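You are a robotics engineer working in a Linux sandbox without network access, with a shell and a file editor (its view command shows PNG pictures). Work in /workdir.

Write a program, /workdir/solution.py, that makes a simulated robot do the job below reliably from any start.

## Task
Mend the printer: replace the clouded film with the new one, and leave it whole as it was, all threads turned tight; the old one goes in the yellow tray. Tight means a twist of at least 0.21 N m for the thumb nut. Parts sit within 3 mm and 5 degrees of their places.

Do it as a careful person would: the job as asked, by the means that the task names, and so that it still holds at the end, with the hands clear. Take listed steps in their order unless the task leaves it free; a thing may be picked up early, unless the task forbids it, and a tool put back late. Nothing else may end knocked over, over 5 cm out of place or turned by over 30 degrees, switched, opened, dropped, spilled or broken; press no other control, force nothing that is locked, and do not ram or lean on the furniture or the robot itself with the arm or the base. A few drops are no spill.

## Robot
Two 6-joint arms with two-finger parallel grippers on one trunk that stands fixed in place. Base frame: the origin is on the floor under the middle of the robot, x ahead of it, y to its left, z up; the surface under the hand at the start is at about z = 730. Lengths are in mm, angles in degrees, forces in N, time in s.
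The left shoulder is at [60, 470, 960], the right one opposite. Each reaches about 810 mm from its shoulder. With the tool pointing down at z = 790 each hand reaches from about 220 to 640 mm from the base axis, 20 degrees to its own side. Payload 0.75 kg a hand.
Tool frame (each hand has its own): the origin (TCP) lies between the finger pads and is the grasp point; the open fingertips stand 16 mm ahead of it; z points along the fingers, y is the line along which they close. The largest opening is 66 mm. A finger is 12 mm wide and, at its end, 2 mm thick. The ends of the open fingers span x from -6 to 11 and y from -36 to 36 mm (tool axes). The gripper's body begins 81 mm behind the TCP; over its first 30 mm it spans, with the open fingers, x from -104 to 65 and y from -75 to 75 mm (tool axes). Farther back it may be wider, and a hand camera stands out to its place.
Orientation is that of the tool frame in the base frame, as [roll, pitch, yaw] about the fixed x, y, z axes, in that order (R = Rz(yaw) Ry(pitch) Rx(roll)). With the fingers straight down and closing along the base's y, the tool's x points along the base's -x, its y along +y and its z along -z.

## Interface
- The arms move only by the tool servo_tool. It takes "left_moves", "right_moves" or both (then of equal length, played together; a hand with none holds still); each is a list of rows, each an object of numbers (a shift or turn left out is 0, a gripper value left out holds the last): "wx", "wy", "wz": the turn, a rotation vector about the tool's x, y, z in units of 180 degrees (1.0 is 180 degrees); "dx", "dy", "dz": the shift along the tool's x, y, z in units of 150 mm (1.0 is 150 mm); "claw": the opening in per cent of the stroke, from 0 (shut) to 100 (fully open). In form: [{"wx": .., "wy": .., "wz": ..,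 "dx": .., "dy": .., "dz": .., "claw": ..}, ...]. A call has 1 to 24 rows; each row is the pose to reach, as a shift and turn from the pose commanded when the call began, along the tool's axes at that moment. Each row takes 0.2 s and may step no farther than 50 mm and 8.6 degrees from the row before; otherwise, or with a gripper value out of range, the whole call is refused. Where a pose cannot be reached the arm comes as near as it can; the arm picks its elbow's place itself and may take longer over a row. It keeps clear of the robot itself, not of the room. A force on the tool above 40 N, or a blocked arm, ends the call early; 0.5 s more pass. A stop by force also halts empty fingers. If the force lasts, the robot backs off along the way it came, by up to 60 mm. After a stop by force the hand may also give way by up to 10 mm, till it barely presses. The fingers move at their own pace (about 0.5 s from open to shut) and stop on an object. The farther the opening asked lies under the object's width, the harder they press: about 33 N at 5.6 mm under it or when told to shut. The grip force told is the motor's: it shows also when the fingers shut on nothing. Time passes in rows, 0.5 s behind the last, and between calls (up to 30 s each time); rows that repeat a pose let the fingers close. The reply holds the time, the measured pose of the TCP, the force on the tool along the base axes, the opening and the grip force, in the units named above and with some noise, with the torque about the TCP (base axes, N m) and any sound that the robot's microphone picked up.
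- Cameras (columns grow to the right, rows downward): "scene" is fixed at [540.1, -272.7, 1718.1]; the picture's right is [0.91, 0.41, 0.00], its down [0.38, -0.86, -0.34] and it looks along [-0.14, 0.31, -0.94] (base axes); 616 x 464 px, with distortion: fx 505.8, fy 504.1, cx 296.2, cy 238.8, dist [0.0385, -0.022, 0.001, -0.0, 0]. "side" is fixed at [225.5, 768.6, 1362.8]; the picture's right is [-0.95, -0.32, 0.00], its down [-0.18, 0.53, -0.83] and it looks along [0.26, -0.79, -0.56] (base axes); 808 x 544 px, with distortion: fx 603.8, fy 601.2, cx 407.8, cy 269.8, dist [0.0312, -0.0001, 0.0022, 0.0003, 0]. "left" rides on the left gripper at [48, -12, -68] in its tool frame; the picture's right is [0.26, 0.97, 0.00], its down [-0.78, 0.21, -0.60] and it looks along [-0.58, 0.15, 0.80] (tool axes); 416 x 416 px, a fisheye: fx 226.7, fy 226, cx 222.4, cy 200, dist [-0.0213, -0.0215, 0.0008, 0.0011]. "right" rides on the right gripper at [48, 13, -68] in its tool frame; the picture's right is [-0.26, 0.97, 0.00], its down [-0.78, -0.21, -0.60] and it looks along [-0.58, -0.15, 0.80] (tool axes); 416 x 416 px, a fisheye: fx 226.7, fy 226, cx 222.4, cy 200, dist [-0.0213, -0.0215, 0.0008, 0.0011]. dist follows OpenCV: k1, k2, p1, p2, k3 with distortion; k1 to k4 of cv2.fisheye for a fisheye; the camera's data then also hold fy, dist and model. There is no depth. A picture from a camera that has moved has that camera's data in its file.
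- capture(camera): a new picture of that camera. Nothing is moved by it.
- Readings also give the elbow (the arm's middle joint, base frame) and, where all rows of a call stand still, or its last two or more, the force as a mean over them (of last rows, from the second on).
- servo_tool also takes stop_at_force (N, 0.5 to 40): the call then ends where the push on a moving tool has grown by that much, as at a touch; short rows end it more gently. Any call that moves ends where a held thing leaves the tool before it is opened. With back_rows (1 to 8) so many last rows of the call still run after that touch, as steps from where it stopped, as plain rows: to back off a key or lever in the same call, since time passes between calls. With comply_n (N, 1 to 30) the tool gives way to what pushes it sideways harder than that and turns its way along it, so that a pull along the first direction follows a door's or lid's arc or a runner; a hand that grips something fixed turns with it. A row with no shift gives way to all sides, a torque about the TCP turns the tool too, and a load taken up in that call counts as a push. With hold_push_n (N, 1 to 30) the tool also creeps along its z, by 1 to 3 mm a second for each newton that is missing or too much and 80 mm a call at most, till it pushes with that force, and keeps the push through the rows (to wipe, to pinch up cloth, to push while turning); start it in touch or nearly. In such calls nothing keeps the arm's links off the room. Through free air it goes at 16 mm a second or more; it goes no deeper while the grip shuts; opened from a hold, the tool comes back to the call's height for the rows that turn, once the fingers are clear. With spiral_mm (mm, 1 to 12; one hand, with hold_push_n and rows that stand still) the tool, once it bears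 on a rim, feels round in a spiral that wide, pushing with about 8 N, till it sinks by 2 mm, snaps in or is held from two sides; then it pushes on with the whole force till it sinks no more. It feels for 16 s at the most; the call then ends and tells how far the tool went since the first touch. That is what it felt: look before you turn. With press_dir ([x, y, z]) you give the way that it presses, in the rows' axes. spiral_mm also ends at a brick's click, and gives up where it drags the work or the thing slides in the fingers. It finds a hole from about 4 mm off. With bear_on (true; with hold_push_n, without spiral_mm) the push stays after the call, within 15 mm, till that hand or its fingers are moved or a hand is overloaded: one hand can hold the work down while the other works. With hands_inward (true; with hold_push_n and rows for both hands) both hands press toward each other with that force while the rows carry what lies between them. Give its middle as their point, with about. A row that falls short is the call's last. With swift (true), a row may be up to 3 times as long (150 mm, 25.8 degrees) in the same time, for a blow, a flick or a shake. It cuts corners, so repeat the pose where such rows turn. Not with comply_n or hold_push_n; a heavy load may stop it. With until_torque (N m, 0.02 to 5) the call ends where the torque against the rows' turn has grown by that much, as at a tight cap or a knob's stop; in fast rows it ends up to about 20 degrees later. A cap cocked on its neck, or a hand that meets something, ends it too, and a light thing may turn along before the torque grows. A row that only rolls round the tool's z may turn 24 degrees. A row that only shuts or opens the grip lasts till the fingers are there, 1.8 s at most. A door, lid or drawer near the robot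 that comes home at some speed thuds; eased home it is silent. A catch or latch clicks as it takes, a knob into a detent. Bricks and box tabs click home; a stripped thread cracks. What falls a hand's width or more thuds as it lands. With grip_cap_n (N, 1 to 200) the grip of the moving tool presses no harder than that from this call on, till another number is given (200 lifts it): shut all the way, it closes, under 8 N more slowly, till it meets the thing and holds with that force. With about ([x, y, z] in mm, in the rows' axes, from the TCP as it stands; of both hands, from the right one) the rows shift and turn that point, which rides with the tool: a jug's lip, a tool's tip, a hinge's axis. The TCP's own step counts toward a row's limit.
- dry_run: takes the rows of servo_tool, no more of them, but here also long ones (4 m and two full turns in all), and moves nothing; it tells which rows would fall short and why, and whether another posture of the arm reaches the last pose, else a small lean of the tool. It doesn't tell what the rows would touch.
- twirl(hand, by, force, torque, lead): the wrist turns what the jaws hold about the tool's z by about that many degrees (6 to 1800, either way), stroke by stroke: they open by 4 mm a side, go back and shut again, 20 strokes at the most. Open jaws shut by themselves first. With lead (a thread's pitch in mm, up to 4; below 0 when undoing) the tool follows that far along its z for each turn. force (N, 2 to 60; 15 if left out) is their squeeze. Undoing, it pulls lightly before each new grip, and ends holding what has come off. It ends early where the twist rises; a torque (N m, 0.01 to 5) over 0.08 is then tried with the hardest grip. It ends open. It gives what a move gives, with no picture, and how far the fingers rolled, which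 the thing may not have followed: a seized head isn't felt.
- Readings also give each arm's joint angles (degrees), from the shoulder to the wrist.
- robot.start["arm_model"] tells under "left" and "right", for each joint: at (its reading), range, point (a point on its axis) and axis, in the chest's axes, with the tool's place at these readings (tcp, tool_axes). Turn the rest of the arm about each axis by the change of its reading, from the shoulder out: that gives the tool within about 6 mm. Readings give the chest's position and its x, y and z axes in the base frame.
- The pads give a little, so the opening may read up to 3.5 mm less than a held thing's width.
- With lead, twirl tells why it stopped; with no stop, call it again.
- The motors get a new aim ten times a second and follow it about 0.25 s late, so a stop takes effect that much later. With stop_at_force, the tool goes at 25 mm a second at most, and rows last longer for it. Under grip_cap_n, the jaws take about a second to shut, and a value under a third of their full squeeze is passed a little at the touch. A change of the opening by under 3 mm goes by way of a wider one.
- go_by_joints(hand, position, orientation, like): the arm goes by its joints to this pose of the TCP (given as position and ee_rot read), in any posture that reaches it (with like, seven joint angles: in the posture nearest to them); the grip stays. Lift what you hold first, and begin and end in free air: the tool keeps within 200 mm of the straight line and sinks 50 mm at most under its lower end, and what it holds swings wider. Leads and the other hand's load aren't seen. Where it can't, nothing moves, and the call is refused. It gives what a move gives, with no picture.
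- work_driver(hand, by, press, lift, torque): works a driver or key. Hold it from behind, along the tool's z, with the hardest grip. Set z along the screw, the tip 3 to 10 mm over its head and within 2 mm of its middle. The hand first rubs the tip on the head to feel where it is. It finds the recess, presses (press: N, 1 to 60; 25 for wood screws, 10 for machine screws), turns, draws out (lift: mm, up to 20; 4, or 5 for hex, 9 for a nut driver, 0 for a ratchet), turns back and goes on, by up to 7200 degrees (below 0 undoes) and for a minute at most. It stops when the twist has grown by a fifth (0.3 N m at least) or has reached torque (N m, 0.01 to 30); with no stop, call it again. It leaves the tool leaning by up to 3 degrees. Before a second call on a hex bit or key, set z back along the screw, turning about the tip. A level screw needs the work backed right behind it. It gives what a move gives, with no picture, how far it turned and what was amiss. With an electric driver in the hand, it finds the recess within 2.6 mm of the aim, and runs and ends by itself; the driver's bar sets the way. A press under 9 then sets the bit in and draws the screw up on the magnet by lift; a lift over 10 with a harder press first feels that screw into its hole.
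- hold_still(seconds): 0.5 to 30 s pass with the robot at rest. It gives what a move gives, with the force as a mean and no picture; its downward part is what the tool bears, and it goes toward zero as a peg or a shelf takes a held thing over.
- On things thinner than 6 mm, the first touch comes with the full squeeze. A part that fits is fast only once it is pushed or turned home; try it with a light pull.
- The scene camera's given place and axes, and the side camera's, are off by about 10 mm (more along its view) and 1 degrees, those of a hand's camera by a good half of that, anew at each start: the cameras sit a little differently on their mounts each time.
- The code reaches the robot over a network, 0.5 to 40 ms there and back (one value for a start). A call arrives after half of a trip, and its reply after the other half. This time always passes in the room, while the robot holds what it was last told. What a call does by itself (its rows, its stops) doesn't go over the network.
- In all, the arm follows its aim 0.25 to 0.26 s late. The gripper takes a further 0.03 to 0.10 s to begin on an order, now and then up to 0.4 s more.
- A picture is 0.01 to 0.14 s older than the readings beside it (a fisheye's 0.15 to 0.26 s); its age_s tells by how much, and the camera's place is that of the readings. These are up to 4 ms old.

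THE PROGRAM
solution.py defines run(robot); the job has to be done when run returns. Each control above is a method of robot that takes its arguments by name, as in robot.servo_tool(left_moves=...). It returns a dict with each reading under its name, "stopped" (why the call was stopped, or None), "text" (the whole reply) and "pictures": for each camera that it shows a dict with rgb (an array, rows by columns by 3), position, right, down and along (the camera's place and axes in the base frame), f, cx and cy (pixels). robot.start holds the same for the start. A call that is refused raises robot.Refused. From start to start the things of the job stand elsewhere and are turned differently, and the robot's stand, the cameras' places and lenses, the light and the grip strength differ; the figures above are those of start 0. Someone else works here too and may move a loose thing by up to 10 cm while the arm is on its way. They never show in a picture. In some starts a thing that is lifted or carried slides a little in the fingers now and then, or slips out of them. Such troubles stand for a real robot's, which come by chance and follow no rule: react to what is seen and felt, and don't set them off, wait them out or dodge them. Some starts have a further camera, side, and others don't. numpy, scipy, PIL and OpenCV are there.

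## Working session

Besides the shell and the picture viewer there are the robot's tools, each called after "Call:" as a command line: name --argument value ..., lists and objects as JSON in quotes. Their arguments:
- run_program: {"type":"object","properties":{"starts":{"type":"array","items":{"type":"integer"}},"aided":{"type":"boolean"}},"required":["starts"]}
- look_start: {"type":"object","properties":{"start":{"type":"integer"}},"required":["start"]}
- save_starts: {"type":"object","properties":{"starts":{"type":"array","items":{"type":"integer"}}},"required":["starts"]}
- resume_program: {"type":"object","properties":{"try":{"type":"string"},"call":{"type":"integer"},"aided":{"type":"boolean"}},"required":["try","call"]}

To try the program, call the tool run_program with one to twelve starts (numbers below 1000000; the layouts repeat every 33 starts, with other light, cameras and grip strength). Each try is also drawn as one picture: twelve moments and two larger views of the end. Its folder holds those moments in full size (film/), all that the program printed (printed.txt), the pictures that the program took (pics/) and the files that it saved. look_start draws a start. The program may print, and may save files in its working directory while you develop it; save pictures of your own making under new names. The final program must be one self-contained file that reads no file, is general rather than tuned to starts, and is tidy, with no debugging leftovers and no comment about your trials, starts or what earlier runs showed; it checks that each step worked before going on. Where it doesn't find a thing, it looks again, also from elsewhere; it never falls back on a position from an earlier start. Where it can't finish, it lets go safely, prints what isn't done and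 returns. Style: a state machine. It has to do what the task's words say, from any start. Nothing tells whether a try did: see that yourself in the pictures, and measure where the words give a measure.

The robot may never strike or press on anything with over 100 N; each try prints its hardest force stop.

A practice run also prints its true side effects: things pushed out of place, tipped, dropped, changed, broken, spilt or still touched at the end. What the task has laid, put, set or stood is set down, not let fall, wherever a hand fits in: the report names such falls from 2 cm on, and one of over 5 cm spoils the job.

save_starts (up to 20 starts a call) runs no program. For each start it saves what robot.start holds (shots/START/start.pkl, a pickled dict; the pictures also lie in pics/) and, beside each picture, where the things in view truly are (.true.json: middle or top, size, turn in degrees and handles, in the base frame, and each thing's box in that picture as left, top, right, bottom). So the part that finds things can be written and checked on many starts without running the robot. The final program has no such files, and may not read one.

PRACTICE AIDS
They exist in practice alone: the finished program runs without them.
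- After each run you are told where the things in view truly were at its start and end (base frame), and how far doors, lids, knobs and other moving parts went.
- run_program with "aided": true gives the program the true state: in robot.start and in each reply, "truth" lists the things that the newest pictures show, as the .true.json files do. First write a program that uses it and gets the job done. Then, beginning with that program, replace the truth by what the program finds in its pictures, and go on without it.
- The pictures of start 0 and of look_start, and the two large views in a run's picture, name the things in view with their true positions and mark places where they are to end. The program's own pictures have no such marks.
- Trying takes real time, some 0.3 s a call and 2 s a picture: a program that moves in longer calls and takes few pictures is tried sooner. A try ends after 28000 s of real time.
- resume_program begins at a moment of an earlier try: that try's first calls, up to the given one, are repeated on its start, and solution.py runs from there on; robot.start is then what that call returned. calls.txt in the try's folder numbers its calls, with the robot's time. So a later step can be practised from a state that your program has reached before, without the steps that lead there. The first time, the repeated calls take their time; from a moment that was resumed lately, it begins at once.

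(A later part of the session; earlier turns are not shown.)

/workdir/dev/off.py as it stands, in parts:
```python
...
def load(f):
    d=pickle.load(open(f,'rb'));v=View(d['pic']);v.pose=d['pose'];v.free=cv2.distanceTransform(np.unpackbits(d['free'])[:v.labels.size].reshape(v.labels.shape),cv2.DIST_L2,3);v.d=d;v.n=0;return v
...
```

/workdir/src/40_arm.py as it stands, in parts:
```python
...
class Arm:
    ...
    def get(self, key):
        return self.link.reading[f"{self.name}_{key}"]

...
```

```bash
cd /workdir && for s in 100; do echo == $s; awk '/STATE tighten right/{f=1} f{print} /TROUBLE/{if(f)exit}' runs/021_start$s/log.txt | cut -c1-200; done; grep -h "tight at" runs/021_*/log.txt | cut -c1-250
```

```text
== 100
[307 476s] STATE tighten right thumb nut cpu 49
[307 476s]   strokes right (0, np.float64(-132.84915155545005), np.float64(203.15084844454995))
[309 478s]   look right q 0.91 224 [ 0.19  0.28 -0.39  0.15  0.04  0.13]
[309 478s]   measure right thumb nut q 1.00 75 [ 0.97  0.84  0.38 -0.04 -0.06  0.95] err [-1.4 -1.8 -0.6] 1 tilt 0
[310 479s]    settled 1 [ 0.04 -0.37 -1.44  0.2  -0.1  -0.11]
[311 480s]   grip 26.2 33.2
[312 481s]    turned -10 to 20 z 33.0 [-2.8, -2.2, -7.6] [0.32, -0.43, 0.06] 26.2 [-0.1   0.29  1.33] 77.0
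[313 482s]    turned -10 to 10 z 33.0 [0.8, 0.8, -0.2] [-0.38, 0.22, 0.14] 26.2 [-0.03  0.43  1.38] 67.7
[314 483s]    turned -10 to 0 z 32.9 [0.5, 1.7, -0.7] [-0.39, 0.31, 0.16] 26.2 [0.04 0.36 1.45] 58.2
[315 484s]    turned -10 to -10 z 32.9 [3.7, 4.2, 0.1] [-0.46, -0.07, 0.24] 26.2 [0.1  0.41 1.5 ] 49.4
[316 485s]    turned -10 to -20 z 32.9 [0.1, 1.0, 1.1] [-0.2, -0.1, 0.22] 26.2 [0.12 0.5  1.5 ] 40.7
[317 486s]    turned -10 to -30 z 32.9 [-1.3, 0.3, -0.1] [-0.12, -0.42, 0.28] 26.2 [0.31 0.51 1.21] 32.1
[318 487s]    turned -5 to -35 z 32.8 [11.1, 8.2, 3.3] [-0.25, 0.42, 0.2] 26.2 [0.27 0.58 1.23] 27.9
[319 488s]    turned -10 to -45 z 32.8 [0.3, 0.5, 1.2] [0.08, -0.22, 0.26] 26.2 [0.48 0.59 1.17] 19.0
[320 488s]    turned -5 to -50 z 32.8 [10.1, 6.6, 4.7] [-0.31, 0.42, 0.14] 26.2 [0.46 0.73 1.16] 14.6
[321 489s]    turned -10 to -60 z 32.8 [5.0, 4.2, -0.1] [-0.03, -0.23, 0.31] 26.2 [0.63 0.81 1.19] 5.8
[322 490s]    turned -5 to -65 z 32.8 [7.7, 5.9, 6.0] [-0.31, 0.29, 0.24] 26.2 [0.75 0.88 1.21] 2.0
[323 491s]    turned -10 to -75 z 32.7 [2.3, 3.7, 4.8] [-0.3, -0.1, 0.34] 26.2 [1.1  0.83 1.21] -6.2
[324 492s]    turned -5 to -80 z 32.7 [0.2, -1.0, 0.3] [0.35, -0.12, 0.18] 26.2 [1.3  0.89 1.26] -9.9
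[325 493s]    turned -10 to -90 z 32.7 [2.7, -0.4, -0.1] [0.18, -0.2, 0.28] 26.6 [1.79 0.62 1.42] -18.2
[326 493s]    turned -5 to -95 z 32.7 [3.4, 0.5, -0.1] [0.5, -0.46, 0.22] 26.6 [2.02 0.62 1.42] -22.0
[327 494s]    turned -10 to -105 z 32.6 [-0.3, 1.0, 0.0] [0.13, -0.09, 0.3] 27.0 [2.92 0.72 1.41] -30.6
[328 495s]    turned -5 to -110 z 32.6 [-5.1, -3.1, -0.1] [0.32, -0.29, 0.23] 27.0 [3.39 0.7  1.34] -34.5
[329 496s]    turned -10 to -120 z 32.6 [1.7, 0.0, 0.2] [-0.05, 0.12, 0.24] 27.0 [4.   0.46 1.33] -43.1
[330 497s]    turned -10 to -130 z 32.6 [1.7, 1.6, 0.0] [0.07, 0.18, -0.02] 26.2 [5.51 0.4  1.81] -52.7
[331 498s]    turned -10 to -140 z 32.5 [1.7, 2.1, -0.5] [-0.06, 0.08, 0.28] 26.2 [6.23 0.23 1.43] -61.3
[332 498s]    turned -5 to -145 z 32.5 [2.0, 1.4, 0.4] [0.1, -0.05, 0.26] 26.2 [6.48 0.08 1.35] -65.4
[333 499s]    turned -5 to -150 z 32.5 [1.5, -0.6, -0.1] [0.1, 0.12, 0.23] 26.2 [ 6.58 -0.04  1.32] -69.2
[334 500s]    turned -10 to -160 z 32.5 [8.5, 7.1, 0.0] [-0.2, 0.5, 0.3] 25.8 [7.9  0.04 1.31] -77.8
[335 501s]    turned -5 to -165 z 32.5 [9.8, 6.2, -0.1] [-0.1, 0.47, 0.25] 25.5 [ 8.68 -0.39  1.25] -81.5
[336 502s]    turned -5 to -170 z 32.5 [6.8, 5.8, 1.1] [0.03, 0.4, 0.24] 25.1 [ 9.55 -0.63  1.23] -85.2
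[337 502s]    turned -10 to -180 z 32.4 [12.2, 7.6, -0.1] [-0.07, 0.61, 0.28] 24.3 [11.58 -0.9   1.04] -93.9
[338 503s]    turned -5 to -185 z 32.4 [2.1, 0.6, -0.8] [0.14, 0.08, 0.48] 23.9 [11.93 -1.23  0.88] -97.0
[339 504s]    turned -5 to -190 z 32.4 [2.7, 1.3, -1.0] [0.03, 0.13, 0.41] 23.9 [12.13 -1.33  0.86] -100.1
[340 505s]    turned -5 to -195 z 32.4 [4.0, 3.9, -0.3] [-0.13, 0.28, 0.12] 22.4 [13.65 -1.29  0.14] -104.3
[341 506s]   reply servo_tool ['stopped in row 2 (right hand): the held thing left the tool; the commanded pose is now the measured one']
[341 506s] TROUBLE stopped in row 2 (right hand): the held thing left the tool; the commanded pose is now the measured one
[358 525s]   tight at -220.0 [0.   0.62 0.51]
[464 652s]   tight at -55.0 [0.   0.08 0.08 0.1  0.18 0.23 0.3  0.4  0.41 0.43 0.46 0.5 ]
[383 540s]   tight at -255.0 [0.   0.22 0.01 0.16 0.41 0.4  0.39 0.42 0.39 0.36 0.33]
[489 676s]   tight at -50.0 [0.   0.03 0.03 0.18 0.28 0.23 0.31 0.35 0.42 0.42 0.47 0.54]
[327 473s]   tight at -55.0 [0.   0.09 0.09 0.09 0.19 0.33 0.3  0.4  0.38 0.44 0.36 0.5  0.52]
[391 576s]   tight at -40.0 [0.   0.03 0.07 0.11 0.12 0.24 0.37 0.43 0.51]
[418 612s]   tight at -55.0 [0.   0.1  0.11 0.08 0.18 0.29 0.38 0.4  0.43 0.38 0.45 0.36 0.44]
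[337 498s]   tight at -50.0 [0.   0.04 0.04 0.12 0.15 0.23 0.34 0.38 0.41 0.45 0.52]
[408 614s]   tight at -45.0 [0.   0.07 0.09 0.19 0.25 0.22 0.3  0.37 0.4  0.49 0.5 ]
[575 802s]   tight at -205.0 [0.   0.51 0.47]
[652 915s]   tight at -50.0 [0.   0.04 0.15 0.19 0.22 0.29 0.33 0.34 0.39 0.43 0.48 0.5 ]
[393 583s]   tight at -75.0 [0.   0.09 0.1  0.12 0.16 0.15 0.3  0.21 0.36 0.35 0.35 0.37 0.47 0.4  0.46]
[545 818s]   tight at -100.0 [0.   0.54 0.4 ]
[379 526s]   tight at -300.0 [0.   0.23 0.07 0.22 0.35 0.24 0.45 0.27 0.22 0.58 0.56]
[456 640s]   tight at -50.0 [0.   0.07 0.06 0.08 0.21 0.29 0.32 0.35 0.4  0.45 0.47 0.56]
[342 496s]   tight at -175.0 [0.   0.05 0.16 0.12 0.13 0.21 0.25 0.18 0.24 0.22 0.33 0.32 0.28 0.28 0.34 0.34 0.28 0.35 0.16 0.23 0.25 0.33 0.37 0.31 0.32 0.41 0.43 0.33 0.44 0.38 0.37]
[418 608s]   tight at -45.0 [0.   0.09 0.09 0.17 0.22 0.34 0.38 0.4  0.44 0.47 0.51]
```

```bash
cd /workdir && cat dev/nutyaw.py; python3 dev/nutyaw.py 021_start100 | awk '$1>=295 && $1<=365' | cut -c1-220; cat runs/021_start100/printed.txt | head -20; ls runs/021_start100 | grep -v -e snap -e job
```

```text
import pickle,glob,sys,numpy as np
last=None
for f in sorted(glob.glob(f'/workdir/runs/{sys.argv[1]}/snap*.pkl')):
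    d=pickle.load(open(f,'rb'));s=d['state']
    if 'nut' not in s or not d['truth']: continue
    name=s.split(' ',1)[1];T=d['things'][name]
    ts=[t for t in d['truth'] if t['name']=='thumb nut']
    if not ts: continue
    t=min(ts,key=lambda t:np.linalg.norm(T[:2,3]-t['centre'][:2]))
    if s!=last: print('\n'+s,end=': ');last=s
    print(f"{f[-8:-4].lstrip('0')}:{t['centre'][2]-810:.0f}/{t['yaw']:.0f}",end=' ')
print()
tighten: stopped in row 2 (right hand): the held thing left the tool; the commanded pose is now the measured one
The new film is in, both thumb nuts are tight, and the clouded film lies in the tray.
calls.txt
film
film.png
log.txt
moves.pkl
pics
printed.txt
raw.pkl
solution.py
```

```bash
cd /workdir && python3 dev/nutyaw.py 021_start100 | cut -c1-400; cat > dev/tr.py <<'E'
import pickle,glob,sys,numpy as np
# tr.py RUN a b name...
run,a,b=sys.argv[1],int(sys.argv[2]),int(sys.argv[3])
for f in sorted(glob.glob(f'/workdir/runs/{run}/snap*.pkl')):
    n=int(f[-8:-4])
    if not a<=n<=b: continue
    d=pickle.load(open(f,'rb'))
    print(n,d['cam'],d['state'],'|',' '.join(f"{t['name']} {t.get('centre')} y{t.get('yaw')} t{t.get('tilt')};" for t in d['truth'] or [] if any(k in t['name'] for k in sys.argv[4:])))
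E
python3 dev/tr.py 021_start100 300 365 printer nut; python3 -c "
import pickle
d=pickle.load(open('/workdir/runs/021_start100/snap0309.pkl','rb'));print(d['truth'])"
```

```text
unscrew left thumb nut: 30:22/-90 32:22/-90 36:23/-128 41:24/-158 46:25/171 52:26/141 57:26/112 62:27/82 69:49/29 
set_down left thumb nut: 71:-36/30 80:-70/30 
decide left thumb nut: 81:-70/30 
unscrew right thumb nut: 84:22/-90 86:22/-90 90:23/-143 94:24/-173 98:25/157 102:26/126 106:26/97 111:27/67 118:52/28 
set_down right thumb nut: 120:-36/-1 129:-70/-1 
decide right thumb nut: 130:-70/-1 
pick right thumb nut: 259:-70/-1 261:-70/-1 266:-34/0 
mount right thumb nut: 268:50/95 271:37/95 
lower_on_studs right thumb nut: 275:28/95 
screw_on right thumb nut: 278:27/122 282:26/153 287:25/-179 291:24/-148 296:23/-119 301:22/-89 
tighten right thumb nut: 309:22/130 
decide right thumb nut: 346:22/10 
tighten right thumb nut: 348:22/10 350:22/10 362:22/10 
decide right thumb nut: 363:22/10 
pick left thumb nut: 365:-70/30 367:-70/30 376:-27/30 
mount left thumb nut: 378:56/78 383:39/78 389:38/78 392:35/78 
lower_on_studs left thumb nut: 396:28/79 
screw_on left thumb nut: 399:27/105 408:26/135 416:25/167 425:24/-164 431:23/-134 439:22/-105 
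tighten left thumb nut: 447:22/115 468:22/48 
decide left thumb nut: 469:22/48 
inspect left thumb nut: 471:22/48 474:22/48 
301 right screw_on right thumb nut | thumb nut [304.0, -14.0, 740.0] y30.0 t0; thumb nut [433.0, -211.0, 832.0] y-89.0 t0; small printer [455.0, -125.0, 837.0] y-90.0 t0;
309 right tighten right thumb nut | thumb nut [304.0, -14.0, 740.0] y30.0 t0; thumb nut [433.0, -211.0, 832.0] y130.0 t0; small printer [455.0, -125.0, 837.0] y-90.0 t0;
346 scene decide right thumb nut | thumb nut [304.0, -14.0, 740.0] y30.0 t0; thumb nut [430.0, -212.0, 832.0] y10.0 t0; small printer [453.0, -127.0, 837.0] y-91.0 t0;
348 right tighten right thumb nut | thumb nut [304.0, -14.0, 740.0] y30.0 t0; thumb nut [430.0, -212.0, 832.0] y10.0 t0; small printer [453.0, -127.0, 837.0] y-91.0 t0;
350 right tighten right thumb nut | thumb nut [304.0, -14.0, 740.0] y30.0 t0; thumb nut [430.0, -212.0, 832.0] y10.0 t0; small printer [453.0, -127.0, 837.0] y-91.0 t0;
362 right tighten right thumb nut | thumb nut [304.0, -14.0, 740.0] y30.0 t0; thumb nut [430.0, -212.0, 832.0] y10.0 t0; small printer [453.0, -127.0, 837.0] y-91.0 t0;
363 scene decide right thumb nut | thumb nut [304.0, -14.0, 740.0] y30.0 t0; thumb nut [430.0, -212.0, 832.0] y10.0 t0; small printer [453.0, -127.0, 837.0] y-91.0 t0;
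365 right pick left thumb nut | thumb nut [304.0, -14.0, 740.0] y30.0 t0; thumb nut [430.0, -212.0, 832.0] y10.0 t0; small printer [453.0, -127.0, 837.0] y-91.0 t0;
[{'name': 'new film', 'centre': [423.0, -124.0, 800.0], 'size': [196.0, 116.0, 20.0], 'yaw': -90.0, 'tilt': 0, 'foot_top_z': [790.0, 810.0]}, {'name': 'vat frame', 'centre': [433.0, -125.0, 809.0], 'size': [196.0, 94.0, 26.0], 'yaw': -90.0, 'tilt': 0, 'foot_top_z': [796.0, 822.0]}, {'name': 'thumb nut', 'centre': [304.0, -14.0, 740.0], 'size': [28.0, 28.0, 20.0], 'yaw': 30.0, 'tilt': 0, 'foot_top_z': [730.0, 750.0]}, {'name': 'thumb nut', 'centre': [433.0, -211.0, 832.0], 'size': [28.0, 28.0, 20.0], 'yaw': 130.0, 'tilt': 0, 'foot_top_z': [822.0, 842.0]}, {'name': 'clouded film', 'centre': [404.0, 128.0, 744.0], 'size': [196.0, 116.0, 20.0], 'yaw': 0.0, 'tilt': 0, 'foot_top_z': [734.0, 754.0]}, {'name': 'yellow tray', 'top': [405.0, 125.0, 734.0], 'size': [148.0, 228.0], 'yaw': -90.0}, {'name': 'small printer', 'centre': [455.0, -125.0, 837.0], 'size': [214.0, 190.0, 215.0], 'yaw': -90.0, 'tilt': 0, 'foot_top_z': [730.0, 945.0]}, {'name': 'brown parts box right side', 'centre': [383.0, 516.0, 731.0], 'moves': 'turns', 'axis': [-1.0, 0.0, 0.0], 'pivot': [383.0, 539.0, 731.0], 'now': 0.0, 'shut_open': [90.0, 0.0]}, {'name': 'yellow tray', 'centre': [405.0, 125.0, 742.0], 'size': [160.0, 240.0, 25.0], 'yaw': -90.0, 'tilt': 0, 'foot_top_z': [730.0, 755.0]}, {'name': 'printed van', 'centre': [335.0, 415.0, 739.0], 'size': [48.0, 24.0, 19.0], 'yaw': 10.0, 'tilt': 0, 'foot_top_z': [730.0, 749.0]}, {'name': 'brown parts box right back ear', 'centre': [467.0, 516.0, 731.0], 'handles': [[486.0, 520.0, 731.0]], 'moves': 'turns', 'axis': [0.0, -1.0, 0.0], 'pivot': [441.0, 515.0, 731.0], 'now': 0.0, 'shut_open': [90.0, 0.0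]}, {'name': 'magnet tin', 'centre': [455.0, 410.0, 738.0], 'size': [54.0, 40.0, 17.0], 'yaw': -98.0, 'tilt': 0, 'foot_top_z': [730.0, 747.0]}, {'name': 'brown parts box right front ear', 'centre': [296.0, 516.0, 731.0], 'handles': [[274.0, 520.0, 731.0]], 'moves': 'turns', 'axis': [0.0, 1.0, 0.0], 'pivot': [325.0, 515.0, 731.0], 'now': -0.0, 'shut_open': [90.0, 0.0]}, {'name': 'brown parts box', 'centre': [383.0, 620.0, 731.0], 'size': [163.0, 123.0, 3.0], 'yaw': -90.0, 'tilt': 0, 'foot_top_z': [730.0, 733.0]}, {'name': 'brown parts box back wall', 'centre': [467.0, 620.0, 731.0], 'moves': 'turns', 'axis': [0.0, -1.0, 0.0], 'pivot': [445.0, 620.0, 731.0], 'now': -0.0, 'shut_open': [90.0, 0.0]}, {'name': 'sealed resin bottle', 'centre': [790.0, -350.0, 822.0], 'size': [72.0, 72.0, 185.0], 'yaw': -98.0, 'tilt': 0, 'foot_top_z': [730.0, 915.0]}]
```

```bash
cd /workdir && cat dev/tq.py; python3 dev/tq.py 021_start100 right 310 360 | cut -c1-220; awk '/^\[34[1-9]|^\[35[0-9]/' runs/021_start100/log.txt | cut -c1-200
```

```text
# tq.py run hand a b
exec(open('/workdir/dev/stiff.py').read().split('if __name')[0])
run,name,a,b=sys.argv[1:5]
st=pickle.load(open(f'/workdir/shots/{int(run.split("start")[1])%33}/start.pkl','rb'))
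m=st['arm_model'][name];ch=Chain(np.add(st['chest position'],m['point'][1]),np.sign(m['axis'][0][2]))
for n,c,ar,r,cmd in recs(run):
    if c=='servo_tool' and int(a)<=n<=int(b):
        q=np.delete(r[name+'_joint angles'],2);A=ch.forward(q)
        J=slopes(lambda d:np.r_[(ch.forward(q+d)-A)[:3,3]/1000,np.radians(untwist(ch.forward(q+d)@inv(A))[3:])],6)*57.296
        print(n,'lag',cmd[name]-q,'tau',-J.T@np.r_[r[name+'_contact_force'],r[name+'_torque']],'Tz',r[name+'_torque'][2],'q',q[3:])
310 lag [-0.11 -1.44 -0.21  0.44 -0.28 -0.47] tau [ 0.13 -1.12 -1.43  0.13 -0.77  0.02] Tz 0.02 q [ -0.2  58.6 -51.5]
311 lag [-0.01 -1.44 -0.21  0.34 -0.18 -0.37] tau [-0.12  0.64  1.48  0.1   0.44  0.04] Tz 0.04 q [ -0.1  58.5 -51.6]
312 lag [-0.02 -1.44 -0.64  0.17  0.32  0.46] tau [ 0.03 -3.34 -2.71  0.05 -0.2   0.06] Tz 0.06 q [ -0.2  58.5 -41.9]
313 lag [-0.17 -1.45 -0.62  0.02 -0.02  0.86] tau [-0.23 -0.36 -0.06  0.2  -0.18  0.14] Tz 0.14 q [ -0.2  58.5 -32.6]
314 lag [-0.1  -1.42 -0.62 -0.01  0.05  0.75] tau [-0.66 -0.64 -0.17  0.01 -0.2   0.16] Tz 0.16 q [ -0.2  58.4 -23.2]
315 lag [-0.16 -1.42 -0.19  0.   -0.04  1.35] tau [-0.84  0.47  1.73  0.26  0.88  0.25] Tz 0.24 q [ -0.2  58.4 -14.4]
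316 lag [-0.19 -1.4  -0.21 -0.01  0.04  1.45] tau [-0.57  0.55  0.49  0.17  0.1   0.22] Tz 0.22 q [-0.2 58.3 -5.7]
317 lag [-0.12 -1.42 -0.28 -0.03 -0.04  1.65] tau [-0.73  0.13 -0.07  0.27  0.1   0.29] Tz 0.28 q [-0.2 58.3  2.8]
318 lag [-0.07 -1.47 -0.23  0.09  0.05  0.87] tau [-0.36  2.62  5.24  0.02  2.28  0.2 ] Tz 0.2 q [-0.3 58.2  7.1]
319 lag [-0.14 -1.39 -0.3  -0.03  0.08  1.35] tau [-0.37  0.84  0.73  0.15  0.34  0.26] Tz 0.26 q [-0.3 58.1 15.9]
320 lag [-0.08 -1.46 -0.19  0.19 -0.03  0.57] tau [0.03 3.02 4.96 0.17 1.91 0.14] Tz 0.14 q [-0.5 58.1 20.5]
321 lag [-0.2  -1.35  0.11  0.08  0.06  1.25] tau [-0.58  0.88  2.44  0.2   1.47  0.31] Tz 0.31 q [-0.6 58.  29.4]
322 lag [ 0.   -1.4  -0.29  0.18  0.05  1.28] tau [-0.44  3.45  4.58  0.15  1.55  0.25] Tz 0.24 q [-0.8 57.9 33.3]
323 lag [-0.22 -1.44  0.12  0.11 -0.38  1.86] tau [-1.12  2.56  2.58  0.16  0.74  0.35] Tz 0.34 q [-0.9 57.9 41.6]
324 lag [ 0.01 -1.38 -0.23  0.08  0.05  1.38] tau [0.25 0.39 0.23 0.06 0.22 0.17] Tz 0.18 q [-1.  57.8 45.4]
325 lag [-0.05 -1.41  0.19  0.1  -0.47  1.76] tau [0.57 0.45 0.94 0.44 0.66 0.27] Tz 0.28 q [-1.1 57.9 53.8]
326 lag [-0.01 -1.42  0.19 -0.12 -0.06  1.38] tau [0.48 0.97 1.72 0.26 1.28 0.21] Tz 0.22 q [-1.  57.9 57.6]
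327 lag [-0.02 -1.42  0.17 -0.03 -0.39  1.57] tau [-0.75  0.19  0.27 -0.06  0.22  0.3 ] Tz 0.3 q [-1.  57.9 66.2]
328 lag [-0.04 -1.36  0.18 -0.1  -0.05  1.29] tau [-0.41 -0.31 -1.71 -0.04 -0.76  0.22] Tz 0.23 q [-0.9 57.9 70.1]
329 lag [-0.02 -1.39  0.28 -0.03 -0.41  1.48] tau [0.2  0.12 0.42 0.27 0.15 0.24] Tz 0.24 q [-0.9 57.9 78.8]
330 lag [-0.06 -1.4   0.11 -0.21 -0.09  0.59] tau [-0.13  0.16  0.71 -0.2   0.36 -0.02] Tz -0.02 q [-0.7 57.6 88.4]
331 lag [-0.06 -1.42  0.27 -0.1  -0.31  1.6 ] tau [-0.61 -0.02  0.69  0.03  0.42  0.28] Tz 0.28 q [-0.6 57.5 97. ]
332 lag [-0.1  -1.47  0.21 -0.02  0.07  1.1 ] tau [-0.25  0.57  1.07  0.1   0.59  0.26] Tz 0.26 q [ -0.6  57.4 101.1]
333 lag [-0.07 -1.49  0.23  0.05 -0.01  1.31] tau [0.39 0.02 0.24 0.22 0.14 0.23] Tz 0.23 q [ -0.7  57.4 105. ]
334 lag [-0.13 -1.38  0.07 -0.13  0.22  1.62] tau [-0.68  0.77  3.39 -0.08  1.69  0.3 ] Tz 0.3 q [ -0.6  56.8 113.6]
335 lag [-0.14 -1.28 -0.01  0.07  0.36  1.31] tau [0.06 0.86 3.64 0.09 1.87 0.25] Tz 0.25 q [ -0.7  56.4 117.5]
336 lag [-0.11 -1.41  0.12  0.07  0.35  1.31] tau [-0.58  1.23  3.15 -0.2   1.49  0.23] Tz 0.24 q [ -0.8  56.  121.4]
337 lag [-0.19 -1.28  0.09  0.08  0.46  1.33] tau [0.18 1.08 4.52 0.08 2.33 0.27] Tz 0.28 q [ -0.9  55.2 130.3]
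338 lag [-0.11 -1.4  -0.28  0.18  0.16  1.92] tau [-0.14 -0.11  0.53  0.24  0.42  0.47] Tz 0.48 q [ -1.1  55.  133.6]
339 lag [ 0.09 -1.45 -0.11 -0.12  0.05  2.22] tau [-0.17 -0.21  0.69  0.22  0.49  0.4 ] Tz 0.41 q [ -1.   54.9 136.6]
340 lag [-0.07 -1.42 -0.05 -0.11  0.18  1.02] tau [-0.49  0.19  1.58 -0.11  0.8   0.12] Tz 0.12 q [ -0.9  54.7 140.8]
341 lag [-0.14 -1.32  0.32 -0.63  1.11  0.54] tau [ 0.08 -0.51 -1.26 -0.04 -0.47 -0.05] Tz -0.05 q [ -0.3  53.2 150.5]
342 lag [ 0.02 -1.43 -0.18  0.19  0.06  0.02] tau [-0.09 -1.92  0.95 -0.11  1.53 -0.04] Tz -0.03 q [ -0.5  53.1 150.5]
343 lag [-0.05 -1.46 -0.16 -0.   -0.11  0.02] tau [-0.31 -2.76 -0.39 -0.19  0.89 -0.05] Tz -0.04 q [ -0.5  53.2 150.5]
344 lag [ 0.05 -1.36 -0.26  0.3   0.29 -0.08] tau [-0.32 -0.22  4.69  0.01  3.02  0.03] Tz 0.02 q [ -0.8  52.8 150.6]
345 lag [-0.08 -1.76 -0.25  0.29  0.09 -0.08] tau [ 0.   -3.85 -2.35 -0.08  0.06 -0.  ] Tz 0.01 q [ -1.1  57.6 150.7]
347 lag [-0.12  0.46 -0.51  0.42  0.4  -0.26] tau [-0.29  0.25 -1.66 -0.12 -1.23 -0.02] Tz -0.02 q [ -0.6  62.5 -56.6]
349 lag [-0.02  0.36  0.01  0.52  0.26 -0.03] tau [0.32 1.76 1.38 0.22 0.18 0.02] Tz 0.02 q [ -0.5  58.5 -56.1]
351 lag [ 0.03  0.39 -0.34  0.53  0.16  0.2 ] tau [ 0.02  0.19 -2.12  0.14 -1.71  0.08] Tz 0.08 q [ -0.4  59.3 -51.8]
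352 lag [-0.16  0.39  0.06  0.33  0.17 -0.08] tau [-0.33  1.45  0.99 -0.02  0.14  0.03] Tz 0.03 q [ -0.2  58.7 -51.7]
353 lag [-0.08  0.54 -0.44  0.4   0.36 -0.05] tau [-0.62 -0.82 -4.69 -0.11 -2.73  0.03] Tz 0.03 q [ -0.2  59.1 -51.9]
354 lag [0.03 0.49 0.13 0.47 0.31 0.1 ] tau [0.2  1.81 1.39 0.08 0.17 0.02] Tz 0.02 q [ -0.2  59.2 -51.7]
355 lag [-0.26  0.29 -0.15  0.43 -0.08 -0.22] tau [-0.12 -0.25 -3.09  0.02 -2.2   0.01] Tz 0.01 q [ -0.1  59.4 -51.7]
356 lag [-0.16  0.29 -0.15  0.43  0.02 -0.12] tau [-0.39  0.82 -2.3   0.07 -1.8   0.03] Tz 0.03 q [ -0.1  59.3 -51.8]
357 lag [-0.15 -1.27 -0.5   0.4   0.23  2.52] tau [-0.65 -5.15 -5.81  0.4  -1.76  0.62] Tz 0.62 q [ -0.4  59.4 -44.2]
358 lag [-0.12 -1.34 -0.19  0.34  0.03  1.96] tau [-0.02 -3.29 -2.51  0.39 -0.29  0.51] Tz 0.51 q [ -0.7  59.4 -41. ]
359 lag [-0.01 -1.4  -0.19  0.11  0.   -0.18] tau [-1.2   0.28  1.5  -0.31  0.92 -0.01] Tz -0.01 q [ -0.8  59.4 -40.8]
360 lag [-0.01 -1.4  -0.19  0.11  0.   -0.08] tau [-0.55 -1.54  0.6  -0.33  0.96 -0.06] Tz -0.06 q [ -0.8  59.4 -40.9]
[341 506s]   reply servo_tool ['stopped in row 2 (right hand): the held thing left the tool; the commanded pose is now the measured one']
[341 506s] TROUBLE stopped in row 2 (right hand): the held thing left the tool; the commanded pose is now the measured one
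[341 506s] STATE recover right thumb nut cpu 50
[345 510s] STATE decide right thumb nut cpu 50
[346 510s]   search scene left thumb nut q 1.00 17 [303.01 -13.47 729.1 ] 120 err [-1.   0.5 -0.9] 0 tilt 0
[346 510s]   search scene clouded film q 1.00 107 [405.82 136.62 735.06] 90 err [ 1.8 -1.4  1. ] -0 tilt 0
[346 510s]   search scene tray q 0.98 93 [405.8  124.34 731.47] 90 err [ 0.8 -0.6  1.5] -90 tilt 0
[346 510s] STATE screw_on right thumb nut cpu 52
[346 510s]   strokes right (0, np.float64(-132.88384578275264), np.float64(203.11615421724736))
[346 510s] STATE tighten right thumb nut cpu 52
[346 510s]   strokes right (0, np.float64(-132.88384578275264), np.float64(203.11615421724736))
[346 510s]   route right 788 0 15 [22. 12.]
[348 516s]   look right q 0.90 185 [-1.33 -0.89 -0.31  0.31  0.05 -0.94]
[348 516s]   measure right thumb nut q 1.00 64 [-0.58 -1.67  0.71  0.02 -0.04 -5.32] err [ 0.2 -1.2 -0.9] 1 tilt 0
[350 519s]   look right q 0.90 214 [-0.78  0.15 -0.06  0.28 -0.13 -0.63]
[350 519s]   measure right thumb nut q 0.92 66 [-0.21 -1.64 -0.3   0.01 -0.13  1.21] err [-0.  -1.3 -1.2] 2 tilt 0
[355 523s]    settled 4 [-0.36 -0.01  1.56 -0.08 -0.05  0.01]
[356 524s]   grip 26.2 33.1
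[357 525s]    turned -10 to -215 z 32.7 [-8.6, -6.0, -9.5] [0.09, -0.36, 0.62] 26.2 [ 0.02  0.04 -1.8 ] 80.3
[358 525s]    turned -5 to -220 z 32.7 [-1.4, -2.3, -7.1] [0.15, -0.15, 0.51] 26.6 [ 0.09  0.05 -1.91] 77.3
[358 525s]   tight at -220.0 [0.   0.62 0.51]
```

```bash
cd /workdir && for s in 99 101 105 107 115 117 123 126 130; do echo "== $s"; python3 dev/nutyaw.py 021_start$s | grep -E "^(lower|screw_on|tighten|decide|inspect)" | tail -n +3 | tr '\n' '|' | sed 's/thumb nut//g' | cut -c1-700; echo; done
```

```text
== 99
lower_on_studs right : 271:28/104 |screw_on right : 274:27/132 279:26/162 286:25/-168 294:24/-138 298:23/-108 305:22/-78 |tighten right : 309:22/137 346:22/0 |decide right : 347:22/0 |lower_on_studs left : 371:28/162 |screw_on left : 374:27/-171 379:26/-140 384:25/-110 390:24/-80 395:23/-50 400:22/-20 |tighten left : 405:22/-165 422:22/134 |decide left : 423:22/134 |inspect left : 426:22/134 428:22/134 |

== 101
lower_on_studs right : 287:28/102 |screw_on right : 290:27/130 295:26/159 302:25/-171 306:24/-140 312:23/-110 316:22/-79 |tighten right : 320:22/136 |decide right : 361:22/13 |tighten right : 363:22/13 365:22/13 |decide right : 394:22/-2 |tighten right : 396:22/-2 398:22/-2 |

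== 105
lower_on_studs right : 290:31/68 294:28/68 |screw_on right : 297:27/96 304:26/126 310:25/155 316:24/-175 320:23/-144 328:22/-114 |tighten right : 334:22/101 |decide right : 364:22/-15 |tighten right : 366:22/-15 368:22/-15 387:22/-33 |decide right : 388:22/-33 |lower_on_studs left : 413:31/25 417:28/21 |screw_on left : 420:27/52 427:26/80 436:25/111 445:24/142 454:23/172 463:22/-158 |tighten left : 472:22/54 493:22/-8 |decide left : 494:22/-8 |inspect left : 496:22/-8 499:22/-8 |

== 107
lower_on_studs right : 278:28/-138 |screw_on right : 281:27/-111 286:26/-80 290:25/-50 296:24/-19 301:23/9 306:22/40 |tighten right : 312:22/-106 331:22/-173 |decide right : 332:22/-173 |lower_on_studs left : 351:28/-164 |screw_on left : 354:27/-137 359:26/-107 364:25/-76 368:24/-46 372:23/-16 376:22/14 |tighten left : 381:22/-134 395:22/166 |decide left : 396:22/166 |inspect left : 398:22/166 |decide left : 453:-70/-91 |decide right : 506:-70/-91 |

== 115
decide right : 172:-70/1 |lower_on_studs right : 330:28/99 |screw_on right : 333:27/133 341:26/-164 348:25/-137 353:24/-75 357:24/-46 362:23/15 |tighten right : 366:22/125 |decide right : 407:22/14 |tighten right : 409:22/14 411:22/14 |

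== 117
lower_on_studs right : 293:28/54 |screw_on right : 296:27/82 301:26/111 306:25/140 311:24/170 315:23/-159 319:22/-128 |tighten right : 324:22/90 341:22/23 |decide right : 342:22/23 |lower_on_studs left : 362:31/159 366:28/159 |screw_on left : 369:27/-167 374:26/-107 378:25/-47 382:24/-16 387:24/43 391:23/103 |tighten left : 395:22/-169 412:22/129 |decide left : 413:22/129 |inspect left : 415:22/129 417:22/129 |

== 123
lower_on_studs right : 406:28/-1 |screw_on right : 409:28/-117 415:27/154 420:27/33 427:27/-59 432:26/-179 441:26/62 446:26/-26 451:26/-116 456:25/153 461:25/34 466:25/-56 472:25/-146 478:24/123 483:24/2 488:24/-89 493:23/-178 500:23/62 505:23/-29 511:23/-149 515:22/121 |tighten right : 524:22/16 543:22/-81 |decide right : 563:22/-96 |tighten right : 565:22/-96 567:22/-96 579:22/-100 |decide right : 580:22/-100 |lower_on_studs left : 606:28/-72 |screw_on left : 609:27/-45 614:26/-14 620:25/15 624:24/46 629:23/76 633:22/106 |tighten left : 639:22/-40 656:22/-102 |decide left : 657:22/-102 |inspect left : 659:22/-102 661:22/-102 |

== 126
lower_on_studs right : 347:28/95 |screw_on right : 350:27/122 355:26/152 359:25/-177 363:24/-147 367:23/-117 372:22/-86 |tighten right : 377:22/132 397:22/49 |decide right : 398:22/49 |decide left : 406:-70/3 |decide left : 411:-70/3 |lower_on_studs left : 433:28/151 |screw_on left : 436:28/22 442:27/-98 447:27/142 453:27/22 458:26/-99 465:26/143 471:26/21 475:25/-99 480:25/142 484:25/21 488:24/-99 492:24/142 497:24/22 501:23/-98 506:23/142 510:23/22 515:22/-98 |tighten left : 519:22/166 539:22/114 541:22/114 549:22/110 |decide left : 550:22/110 |inspect left : 553:22/110 555:22/110 |

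== 130
lower_on_studs right : 288:28/83 |screw_on right : 291:27/110 295:26/139 300:25/170 304:24/-160 308:23/-130 313:22/-101 |tighten right : 317:22/112 |decide right : 359:22/-6 |tighten right : 361:22/-6 363:22/-6 383:22/-12 |decide right : 384:22/-12 |lower_on_studs left : 407:28/-109 |screw_on left : 410:27/-76 416:26/-45 421:25/-15 425:24/45 430:24/106 435:23/137 |tighten left : 442:22/-75 460:22/-139 |decide left : 461:22/-139 |inspect left : 463:22/-139 465:22/-139 |
```

```bash
cd /workdir && for r in runs/021_* runs/020_* runs/019_* runs/018_*; do echo "== $r"; grep -A1 -E "STATE tighten" $r/log.txt | grep -v '^--' | sed 's/np.float64//g' | awk '{printf "%s %s %s %s | ", $3,$4,$5,$1}'; echo; grep "tight at" $r/log.txt | cut -c1-150; done
```

```text
== runs/021_start100
STATE tighten right [307 | strokes right (0, [307 | STATE tighten right [346 | strokes right (0, [346 | STATE tighten left [445 | strokes right (0, [445 | 
[358 525s]   tight at -220.0 [0.   0.62 0.51]
[464 652s]   tight at -55.0 [0.   0.08 0.08 0.1  0.18 0.23 0.3  0.4  0.41 0.43 0.46 0.5 ]
== runs/021_start101
STATE tighten right [318 | strokes right (0, [318 | STATE tighten right [361 | strokes right (0, [361 | STATE tighten right [394 | strokes right (0, [394 | 
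== runs/021_start105
STATE tighten right [332 | strokes right (0, [332 | STATE tighten right [364 | strokes right (0, [364 | STATE tighten left [470 | strokes right (0, [470 | 
[383 540s]   tight at -255.0 [0.   0.22 0.01 0.16 0.41 0.4  0.39 0.42 0.39 0.36 0.33]
[489 676s]   tight at -50.0 [0.   0.03 0.03 0.18 0.28 0.23 0.31 0.35 0.42 0.42 0.47 0.54]
== runs/021_start107
STATE tighten right [310 | strokes right (0, [310 | STATE tighten left [379 | strokes left (0, [379 | 
[327 473s]   tight at -55.0 [0.   0.09 0.09 0.09 0.19 0.33 0.3  0.4  0.38 0.44 0.36 0.5  0.52]
[391 576s]   tight at -40.0 [0.   0.03 0.07 0.11 0.12 0.24 0.37 0.43 0.51]
== runs/021_start109
STATE tighten right [402 | strokes right (0, [402 | 
[418 612s]   tight at -55.0 [0.   0.1  0.11 0.08 0.18 0.29 0.38 0.4  0.43 0.38 0.45 0.36 0.44]
== runs/021_start112

== runs/021_start115
STATE tighten right [364 | strokes right (0, [364 | STATE tighten right [407 | strokes right (0, [407 | 
== runs/021_start117
STATE tighten right [322 | strokes right (0, [322 | STATE tighten left [393 | strokes left (0, [393 | 
[337 498s]   tight at -50.0 [0.   0.04 0.04 0.12 0.15 0.23 0.34 0.38 0.41 0.45 0.52]
[408 614s]   tight at -45.0 [0.   0.07 0.09 0.19 0.25 0.22 0.3  0.37 0.4  0.49 0.5 ]
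== runs/021_start123
STATE tighten right [522 | strokes right (30, [522 | STATE tighten right [563 | strokes right (30, [563 | STATE tighten left [637 | strokes left (0, [637 | 
[575 802s]   tight at -205.0 [0.   0.51 0.47]
[652 915s]   tight at -50.0 [0.   0.04 0.15 0.19 0.22 0.29 0.33 0.34 0.39 0.43 0.48 0.5 ]
== runs/021_start126
STATE tighten right [375 | strokes right (0, [375 | STATE tighten left [517 | strokes left (30, [517 | 
[393 583s]   tight at -75.0 [0.   0.09 0.1  0.12 0.16 0.15 0.3  0.21 0.36 0.35 0.35 0.37 0.47 0.4  0.46]
[545 818s]   tight at -100.0 [0.   0.54 0.4 ]
== runs/021_start130
STATE tighten right [315 | strokes right (0, [315 | STATE tighten right [359 | strokes right (0, [359 | STATE tighten left [440 | strokes left (0, [440 | 
[379 526s]   tight at -300.0 [0.   0.23 0.07 0.22 0.35 0.24 0.45 0.27 0.22 0.58 0.56]
[456 640s]   tight at -50.0 [0.   0.07 0.06 0.08 0.21 0.29 0.32 0.35 0.4  0.45 0.47 0.56]
== runs/021_start99
STATE tighten right [307 | strokes right (0, [307 | STATE tighten left [403 | strokes left (0, [403 | 
[342 496s]   tight at -175.0 [0.   0.05 0.16 0.12 0.13 0.21 0.25 0.18 0.24 0.22 0.33 0.32 0.28 0.28 0.34 0.34 0.28 0.35 0.16 0.23 0.25 0.33 0.37 0.31 
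[418 608s]   tight at -45.0 [0.   0.09 0.09 0.17 0.22 0.34 0.38 0.4  0.44 0.47 0.51]
== runs/020_start16

== runs/020_start24

== runs/020_start40

== runs/020_start5

== runs/019_start7
STATE tighten right [444 | strokes right (20, [444 | STATE tighten left [518 | strokes left (0, [518 | 
[459 714s]   tight at -76.0 0.49
[531 824s]   tight at -33.0 0.49
== runs/018_start0

== runs/018_start10

== runs/018_start31

== runs/018_start7
```

```bash
cd /workdir && sed -i "s/t{t.get('tilt')};/t{t.get('tilt')} {t.get('foot_top_z')};/" dev/tr.py; python3 dev/tr.py 021_start100 305 470 frame "new film" | cut -c1-200 | sed -n '1,6p;$p'; python3 dev/tr.py 021_start101 318 400 frame "new film" printer| cut -c1-250;  python3 dev/tr.py 021_start99 309 430 frame "new film" | cut -c1-200 | sed -n '1,3p;$p'
```

```text
309 right tighten right thumb nut | new film [423.0, -124.0, 800.0] y-90.0 t0 [790.0, 810.0]; vat frame [433.0, -125.0, 809.0] y-90.0 t0 [796.0, 822.0];
346 scene decide right thumb nut | new film [421.0, -126.0, 800.0] y-91.0 t0 [790.0, 810.0]; vat frame [431.0, -126.0, 809.0] y-91.0 t0 [796.0, 822.0];
348 right tighten right thumb nut | new film [421.0, -126.0, 800.0] y-91.0 t0 [790.0, 810.0]; vat frame [431.0, -126.0, 809.0] y-91.0 t0 [796.0, 822.0];
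350 right tighten right thumb nut | new film [421.0, -126.0, 800.0] y-91.0 t0 [790.0, 810.0]; vat frame [431.0, -126.0, 809.0] y-91.0 t0 [796.0, 822.0];
362 right tighten right thumb nut | new film [421.0, -126.0, 800.0] y-91.0 t0 [790.0, 810.0]; vat frame [431.0, -126.0, 809.0] y-91.0 t0 [796.0, 822.0];
363 scene decide right thumb nut | new film [421.0, -126.0, 800.0] y-91.0 t0 [790.0, 810.0]; vat frame [431.0, -126.0, 809.0] y-91.0 t0 [796.0, 822.0];
469 scene decide left thumb nut | new film [421.0, -126.0, 800.0] y-91.0 t0 [790.0, 810.0]; vat frame [431.0, -126.0, 809.0] y-91.0 t0 [796.0, 822.0];
320 right tighten right thumb nut | new film [373.0, -75.0, 800.0] y-90.0 t0 [790.0, 810.0]; vat frame [383.0, -76.0, 809.0] y-90.0 t0 [796.0, 822.0]; small printer [405.0, -75.0, 837.0] y-90.0 t0 [730.0, 945.0];
361 scene decide right thumb nut | new film [372.0, -75.0, 800.0] y-90.0 t0 [790.0, 810.0]; vat frame [382.0, -76.0, 809.0] y-91.0 t0 [796.0, 822.0]; small printer [404.0, -76.0, 837.0] y-90.0 t0 [730.0, 945.0];
363 right tighten right thumb nut | new film [372.0, -75.0, 800.0] y-90.0 t0 [790.0, 810.0]; vat frame [382.0, -76.0, 809.0] y-91.0 t0 [796.0, 822.0]; small printer [404.0, -76.0, 837.0] y-90.0 t0 [730.0, 945.0];
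365 right tighten right thumb nut | new film [372.0, -75.0, 800.0] y-90.0 t0 [790.0, 810.0]; vat frame [382.0, -76.0, 809.0] y-91.0 t0 [796.0, 822.0]; small printer [404.0, -76.0, 837.0] y-90.0 t0 [730.0, 945.0];
394 scene decide right thumb nut | new film [374.0, -76.0, 800.0] y-90.0 t0 [790.0, 810.0]; vat frame [383.0, -76.0, 809.0] y-90.0 t0 [796.0, 822.0]; small printer [406.0, -76.0, 837.0] y-90.0 t0 [730.0, 945.0];
396 right tighten right thumb nut | new film [374.0, -76.0, 800.0] y-90.0 t0 [790.0, 810.0]; vat frame [383.0, -76.0, 809.0] y-90.0 t0 [796.0, 822.0]; small printer [406.0, -76.0, 837.0] y-90.0 t0 [730.0, 945.0];
398 right tighten right thumb nut | new film [374.0, -76.0, 800.0] y-90.0 t0 [790.0, 810.0]; vat frame [383.0, -76.0, 809.0] y-90.0 t0 [796.0, 822.0]; small printer [406.0, -76.0, 837.0] y-90.0 t0 [730.0, 945.0];
309 right tighten right thumb nut | new film [424.0, -24.0, 800.0] y-90.0 t0 [790.0, 810.0]; vat frame [434.0, -24.0, 809.0] y-90.0 t0 [796.0, 822.0];
346 right tighten right thumb nut | new film [424.0, -24.0, 800.0] y-90.0 t0 [790.0, 810.0]; vat frame [434.0, -24.0, 809.0] y-90.0 t0 [796.0, 822.0];
347 scene decide right thumb nut | new film [424.0, -24.0, 800.0] y-90.0 t0 [790.0, 810.0]; vat frame [434.0, -24.0, 809.0] y-90.0 t0 [796.0, 822.0];
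428 scene inspect left thumb nut | new film [424.0, -25.0, 800.0] y-90.0 t0 [790.0, 810.0]; vat frame [434.0, -24.0, 809.0] y-90.0 t0 [796.0, 822.0];
```

```bash
cd /workdir && awk '/STATE pick left thumb/{f=1} f{print}' runs/021_start109/log.txt | cut -c1-200 | head -90
```

```text
[423 615s] STATE pick left thumb nut cpu 53
[423 615s]   strokes left (30, np.float64(-106.67445046552791), np.float64(13.325549534472081))
[423 615s]   plan left thumb nut left yaw -15 lean 30 Printer [ 0. 86. 32.] 25
[423 615s]   route right 789 0 11 [11. 30.]
[424 621s]   route left 789 0 11 [30. 23.]
[426 624s]   look left q 0.60 18 [ 0.4  -1.08 -0.05 -0.25  0.15  0.1 ]
[426 624s]   search left left thumb nut q 1.00 72 [385.49  43.05 729.06] 31 err [ 7.4 -2.9 -0.9] -2 tilt 0
[428 626s]   look left q 0.00 0 [0. 0. 0. 0. 0. 0.]
[428 626s]   search left left thumb nut q 0.96 76 [385.15  43.04 729.33] 31 err [ 7.  -3.  -0.7] -2 tilt 0
[430 629s]    settled 1 [-0.14 -0.01  0.21  0.13 -0.01  0.04]
[431 630s]   grip 26.2 32.9
[433 632s]   look left q 0.29 5 [ 0.    0.01 -0.01  0.01 -0.   -0.  ]
[433 632s]   measure left thumb nut q 1.00 43 [-0.2   0.05 -0.26  0.1  -0.19  0.13] err [ 6.6 -2.8 -1. ] -2 tilt 0
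[433 632s] STATE mount left thumb nut cpu 54
[433 632s]   route left 869 0 9 [19. 18.]
[435 635s]   look left q 0.91 282 [ 0.29  0.91 -0.27  0.06  0.36  0.04]
[435 635s]   measure left thumb nut q 0.96 45 [ 0.09  0.1  -0.08  0.29 -0.27  0.06] err [ 5.8 -5.   0. ] -1 tilt 1
[436 636s]    settled 1 [-0.44 -0.09 -0.42 -0.02  0.2   0.14]
[437 636s]   look left q 0.90 265 [-0.06  0.85 -1.9   0.04  0.29  0.1 ]
[437 636s]   measure left thumb nut q 1.00 47 [ 0.06  0.   -0.1   0.13  0.14  0.08] err [ 6.2 -5.3  1.1] -1 tilt 1
[437 636s]   offsets [-0.1  -0.45  7.81] lean [-0.07  0.21]
[442 640s]    settled 4 [-0.4   1.34 -0.01  0.4   0.15  0.07]
[443 640s]   look left q 0.88 239 [-0.27 -0.33  1.16  0.    0.12 -0.1 ]
[443 640s]   measure left thumb nut q 1.00 46 [-0.18 -0.07  0.1  -0.32  0.2  -0.08] err [ 5.7 -4.9 -0.1] -1 tilt 1
[443 640s]   offsets [-0.72  1.92  2.62] lean [0.14 0.35]
[448 644s]    settled 4 [-0.84 -0.09 -1.25 -0.22  0.03  0.07]
[449 644s]   look left q 0.88 239 [-0.04 -0.6   0.43 -0.09  0.16  0.02]
[449 644s]   measure left thumb nut q 1.00 46 [ 0.13 -0.01 -0.08  0.01 -0.11 -0.06] err [ 5.6 -4.4 -0.2] -1 tilt 1
[449 644s]   offsets [-0.78  0.55  2.48] lean [-0.06 -0.05]
[449 644s] STATE lower_on_studs left thumb nut cpu 55
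[450 645s]    slide -4.2 lag 1.3 [ 0.87 -0.57] [5.0, -10.4, 8.7]
[451 646s]    slide -8.5 lag 5.6 [ 0.96 -0.72] [-15.7, 23.1, 2.5]
[452 646s]   look left q 0.86 234 [-0.21  0.58  0.24  0.2   0.18  0.08]
[452 646s]   measure left thumb nut q 1.00 44 [-0.21  0.    0.1  -0.02  0.18 -0.04] err [ 6.5 -4.9  0. ] -1 tilt 1
[452 646s]   offsets [ 0.24 -1.01 -0.33] lean [-0.57 -0.38]
[452 646s]   caught 0
[455 657s]    slide -2.7 lag 2.7 [ 0.53 -1.12] [6.6, -9.9, 8.1]
[456 658s]    slide -5.3 lag 5.3 [ 0.9 -1.6] [6.7, -12.9, 11.6]
[457 658s]   look left q 0.88 240 [-0.1   0.36  0.08  0.07  0.18  0.09]
[457 658s]   measure left thumb nut q 1.00 45 [-0.08  0.11  0.03  0.42  0.32  0.07] err [ 6.4 -5.  -0.1] -2 tilt 1
[457 658s]   offsets [ 5.26  0.01 -0.44] lean [-0.23 -1.05]
[457 658s]   caught 1
[458 659s]    settled 0 [-0.55  0.4   1.86  0.02  0.02  0.28]
[459 660s]    slide -3.5 lag 0.6 [-0.4   0.14] [5.2, -6.4, 5.9]
[460 661s]    slide -7.0 lag 2.1 [-0.35  0.29] [-12.1, 19.5, 0.1]
[461 662s]    slide -10.4 lag 5.4 [ 0.98 -1.66] [-12.8, 20.2, 4.0]
[462 662s]   look left q 0.86 237 [-0.25  0.22 -0.09  0.16  0.17  0.08]
[462 662s]   measure left thumb nut q 1.00 44 [ 0.05 -0.06 -0.03 -0.12 -0.15  0.06] err [ 6.  -5.4  0. ] -2 tilt 1
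[462 662s]   offsets [ 0.95 -1.51 -0.4 ] lean [-0.62 -0.86]
[462 662s]   caught 2
[465 674s]    slide -2.8 lag 2.7 [ 0.57 -1.67] [7.5, -13.1, 9.0]
[466 675s]    slide -5.7 lag 5.8 [ 0.45 -0.32] [-9.9, 15.0, 5.0]
[467 675s]   look left q 0.88 235 [0.09 0.49 0.2  0.03 0.15 0.07]
[467 675s]   measure left thumb nut q 0.93 43 [-0.02  0.08  0.07  0.22  0.22 -0.05] err [ 6.  -5.   0.3] -1 tilt 1
[467 675s]   offsets [ 6.02  1.06 -0.17] lean [ 0.16 -1.46]
[467 675s]   caught 3
[472 679s]    settled 4 [ 0.56 -0.46 -0.3  -0.2  -0.17  0.19]
[473 680s]    slide -4.3 lag 1.4 [0.02 0.13] [4.5, -7.7, 7.7]
[474 681s]    slide -8.5 lag 5.4 [ 0.59 -0.6 ] [9.5, -13.7, 12.2]
[475 681s]   look left q 0.88 243 [-0.38  0.06 -0.06  0.05  0.15  0.04]
[475 681s]   measure left thumb nut q 1.00 43 [ 0.1  -0.02 -0.08 -0.06 -0.2  -0.  ] err [ 5.8 -4.8  0. ] -1 tilt 1
[475 681s]   offsets [ 1.86 -0.8  -0.42] lean [-0.13 -1.07]
[475 681s]   caught 4
[476 694s]   reply servo_tool ['the left tool went since the first touch: [-4.1, 0.3, -3.7]', 'stopped in row 2 (left hand): it sank and bears again, or is held from two sides; the commanded pose is n
[478 695s]    slide -2.0 lag 2.0 [ 0.04 -0.14] [3.9, -6.6, 7.7]
[479 695s]   look left q 0.82 221 [-0.38  0.2   0.3   0.06 -0.01  0.13]
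[479 695s]   measure left thumb nut q 0.96 44 [-0.84  0.36  0.31  1.44  2.67 -0.1 ] err [ 6.  -5.4 -0.3] -1 tilt 0
[479 695s]   offsets [-2.   -0.44 -3.79] lean [-0.05 -0.19]
[479 695s] STATE screw_on left thumb nut cpu 58
[479 695s]   strokes left (30, np.float64(-106.74797163720007), np.float64(13.25202836279994))
[480 699s]    turned -117 to 2043 z 37.9 [-24.4, 20.1, 8.9] [-0.17, -0.27, 0.18] 26.2 [ 6.71  1.7  -4.77] -102.7
[480 699s]   route left 909 0 12 [ 5. 12.]
[482 702s]   look left q 0.91 236 [-0.02  0.49 -0.07 -0.01  0.22  0.1 ]
[482 702s]   measure left thumb nut q 0.09 6 [ 1.22  1.56  1.58 -0.03  0.03  0.45] err [-13.5 -74.2  95.9] -9 tilt 46
[482 702s] TROUBLE the left thumb nut does not show on its stud
[482 702s] STATE recover left thumb nut cpu 58
[486 707s] STATE decide left thumb nut cpu 58
[487 707s]   search scene clouded film q 1.00 128 [472.31 182.15 733.09] 88 err [ 9.9 -2.9 -1. ] -1 tilt 0
[487 707s]   search scene tray q 0.75 46 [466.55 174.76 729.6 ] 89 err [11.5 -0.2 -0.4] 89 tilt 0
[487 707s] STATE find left thumb nut cpu 60
[487 707s]   route left 789 0 15 [30. 30.]
[489 713s]   search scene left thumb nut q 0.42 5 [517.64  74.17 729.45] 1 err [13.6 -6.8 -3.5] -6 tilt 46
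[489 713s]   route left 789 0 10 [30. 30.]
[491 716s]   look left q 0.86 161 [-0.22 -0.71 -0.16  0.05 -0.41 -0.2 ]
[491 716s]   search left left thumb nut NOT FOUND
[491 716s]   route left 789 0 6 [30. 30.]
[493 719s]   look left q 0.85 122 [ 0.49  0.35 -0.61 -0.14 -0.2  -0.01]
[493 719s]   search left left thumb nut q 0.62 24 [514.39  74.59 729.52] -1 err [10.4 -6.4 -3.5] -8 tilt 46
[493 719s] STATE decide left thumb nut cpu 61
[494 719s] STATE pick left thumb nut cpu 61
```

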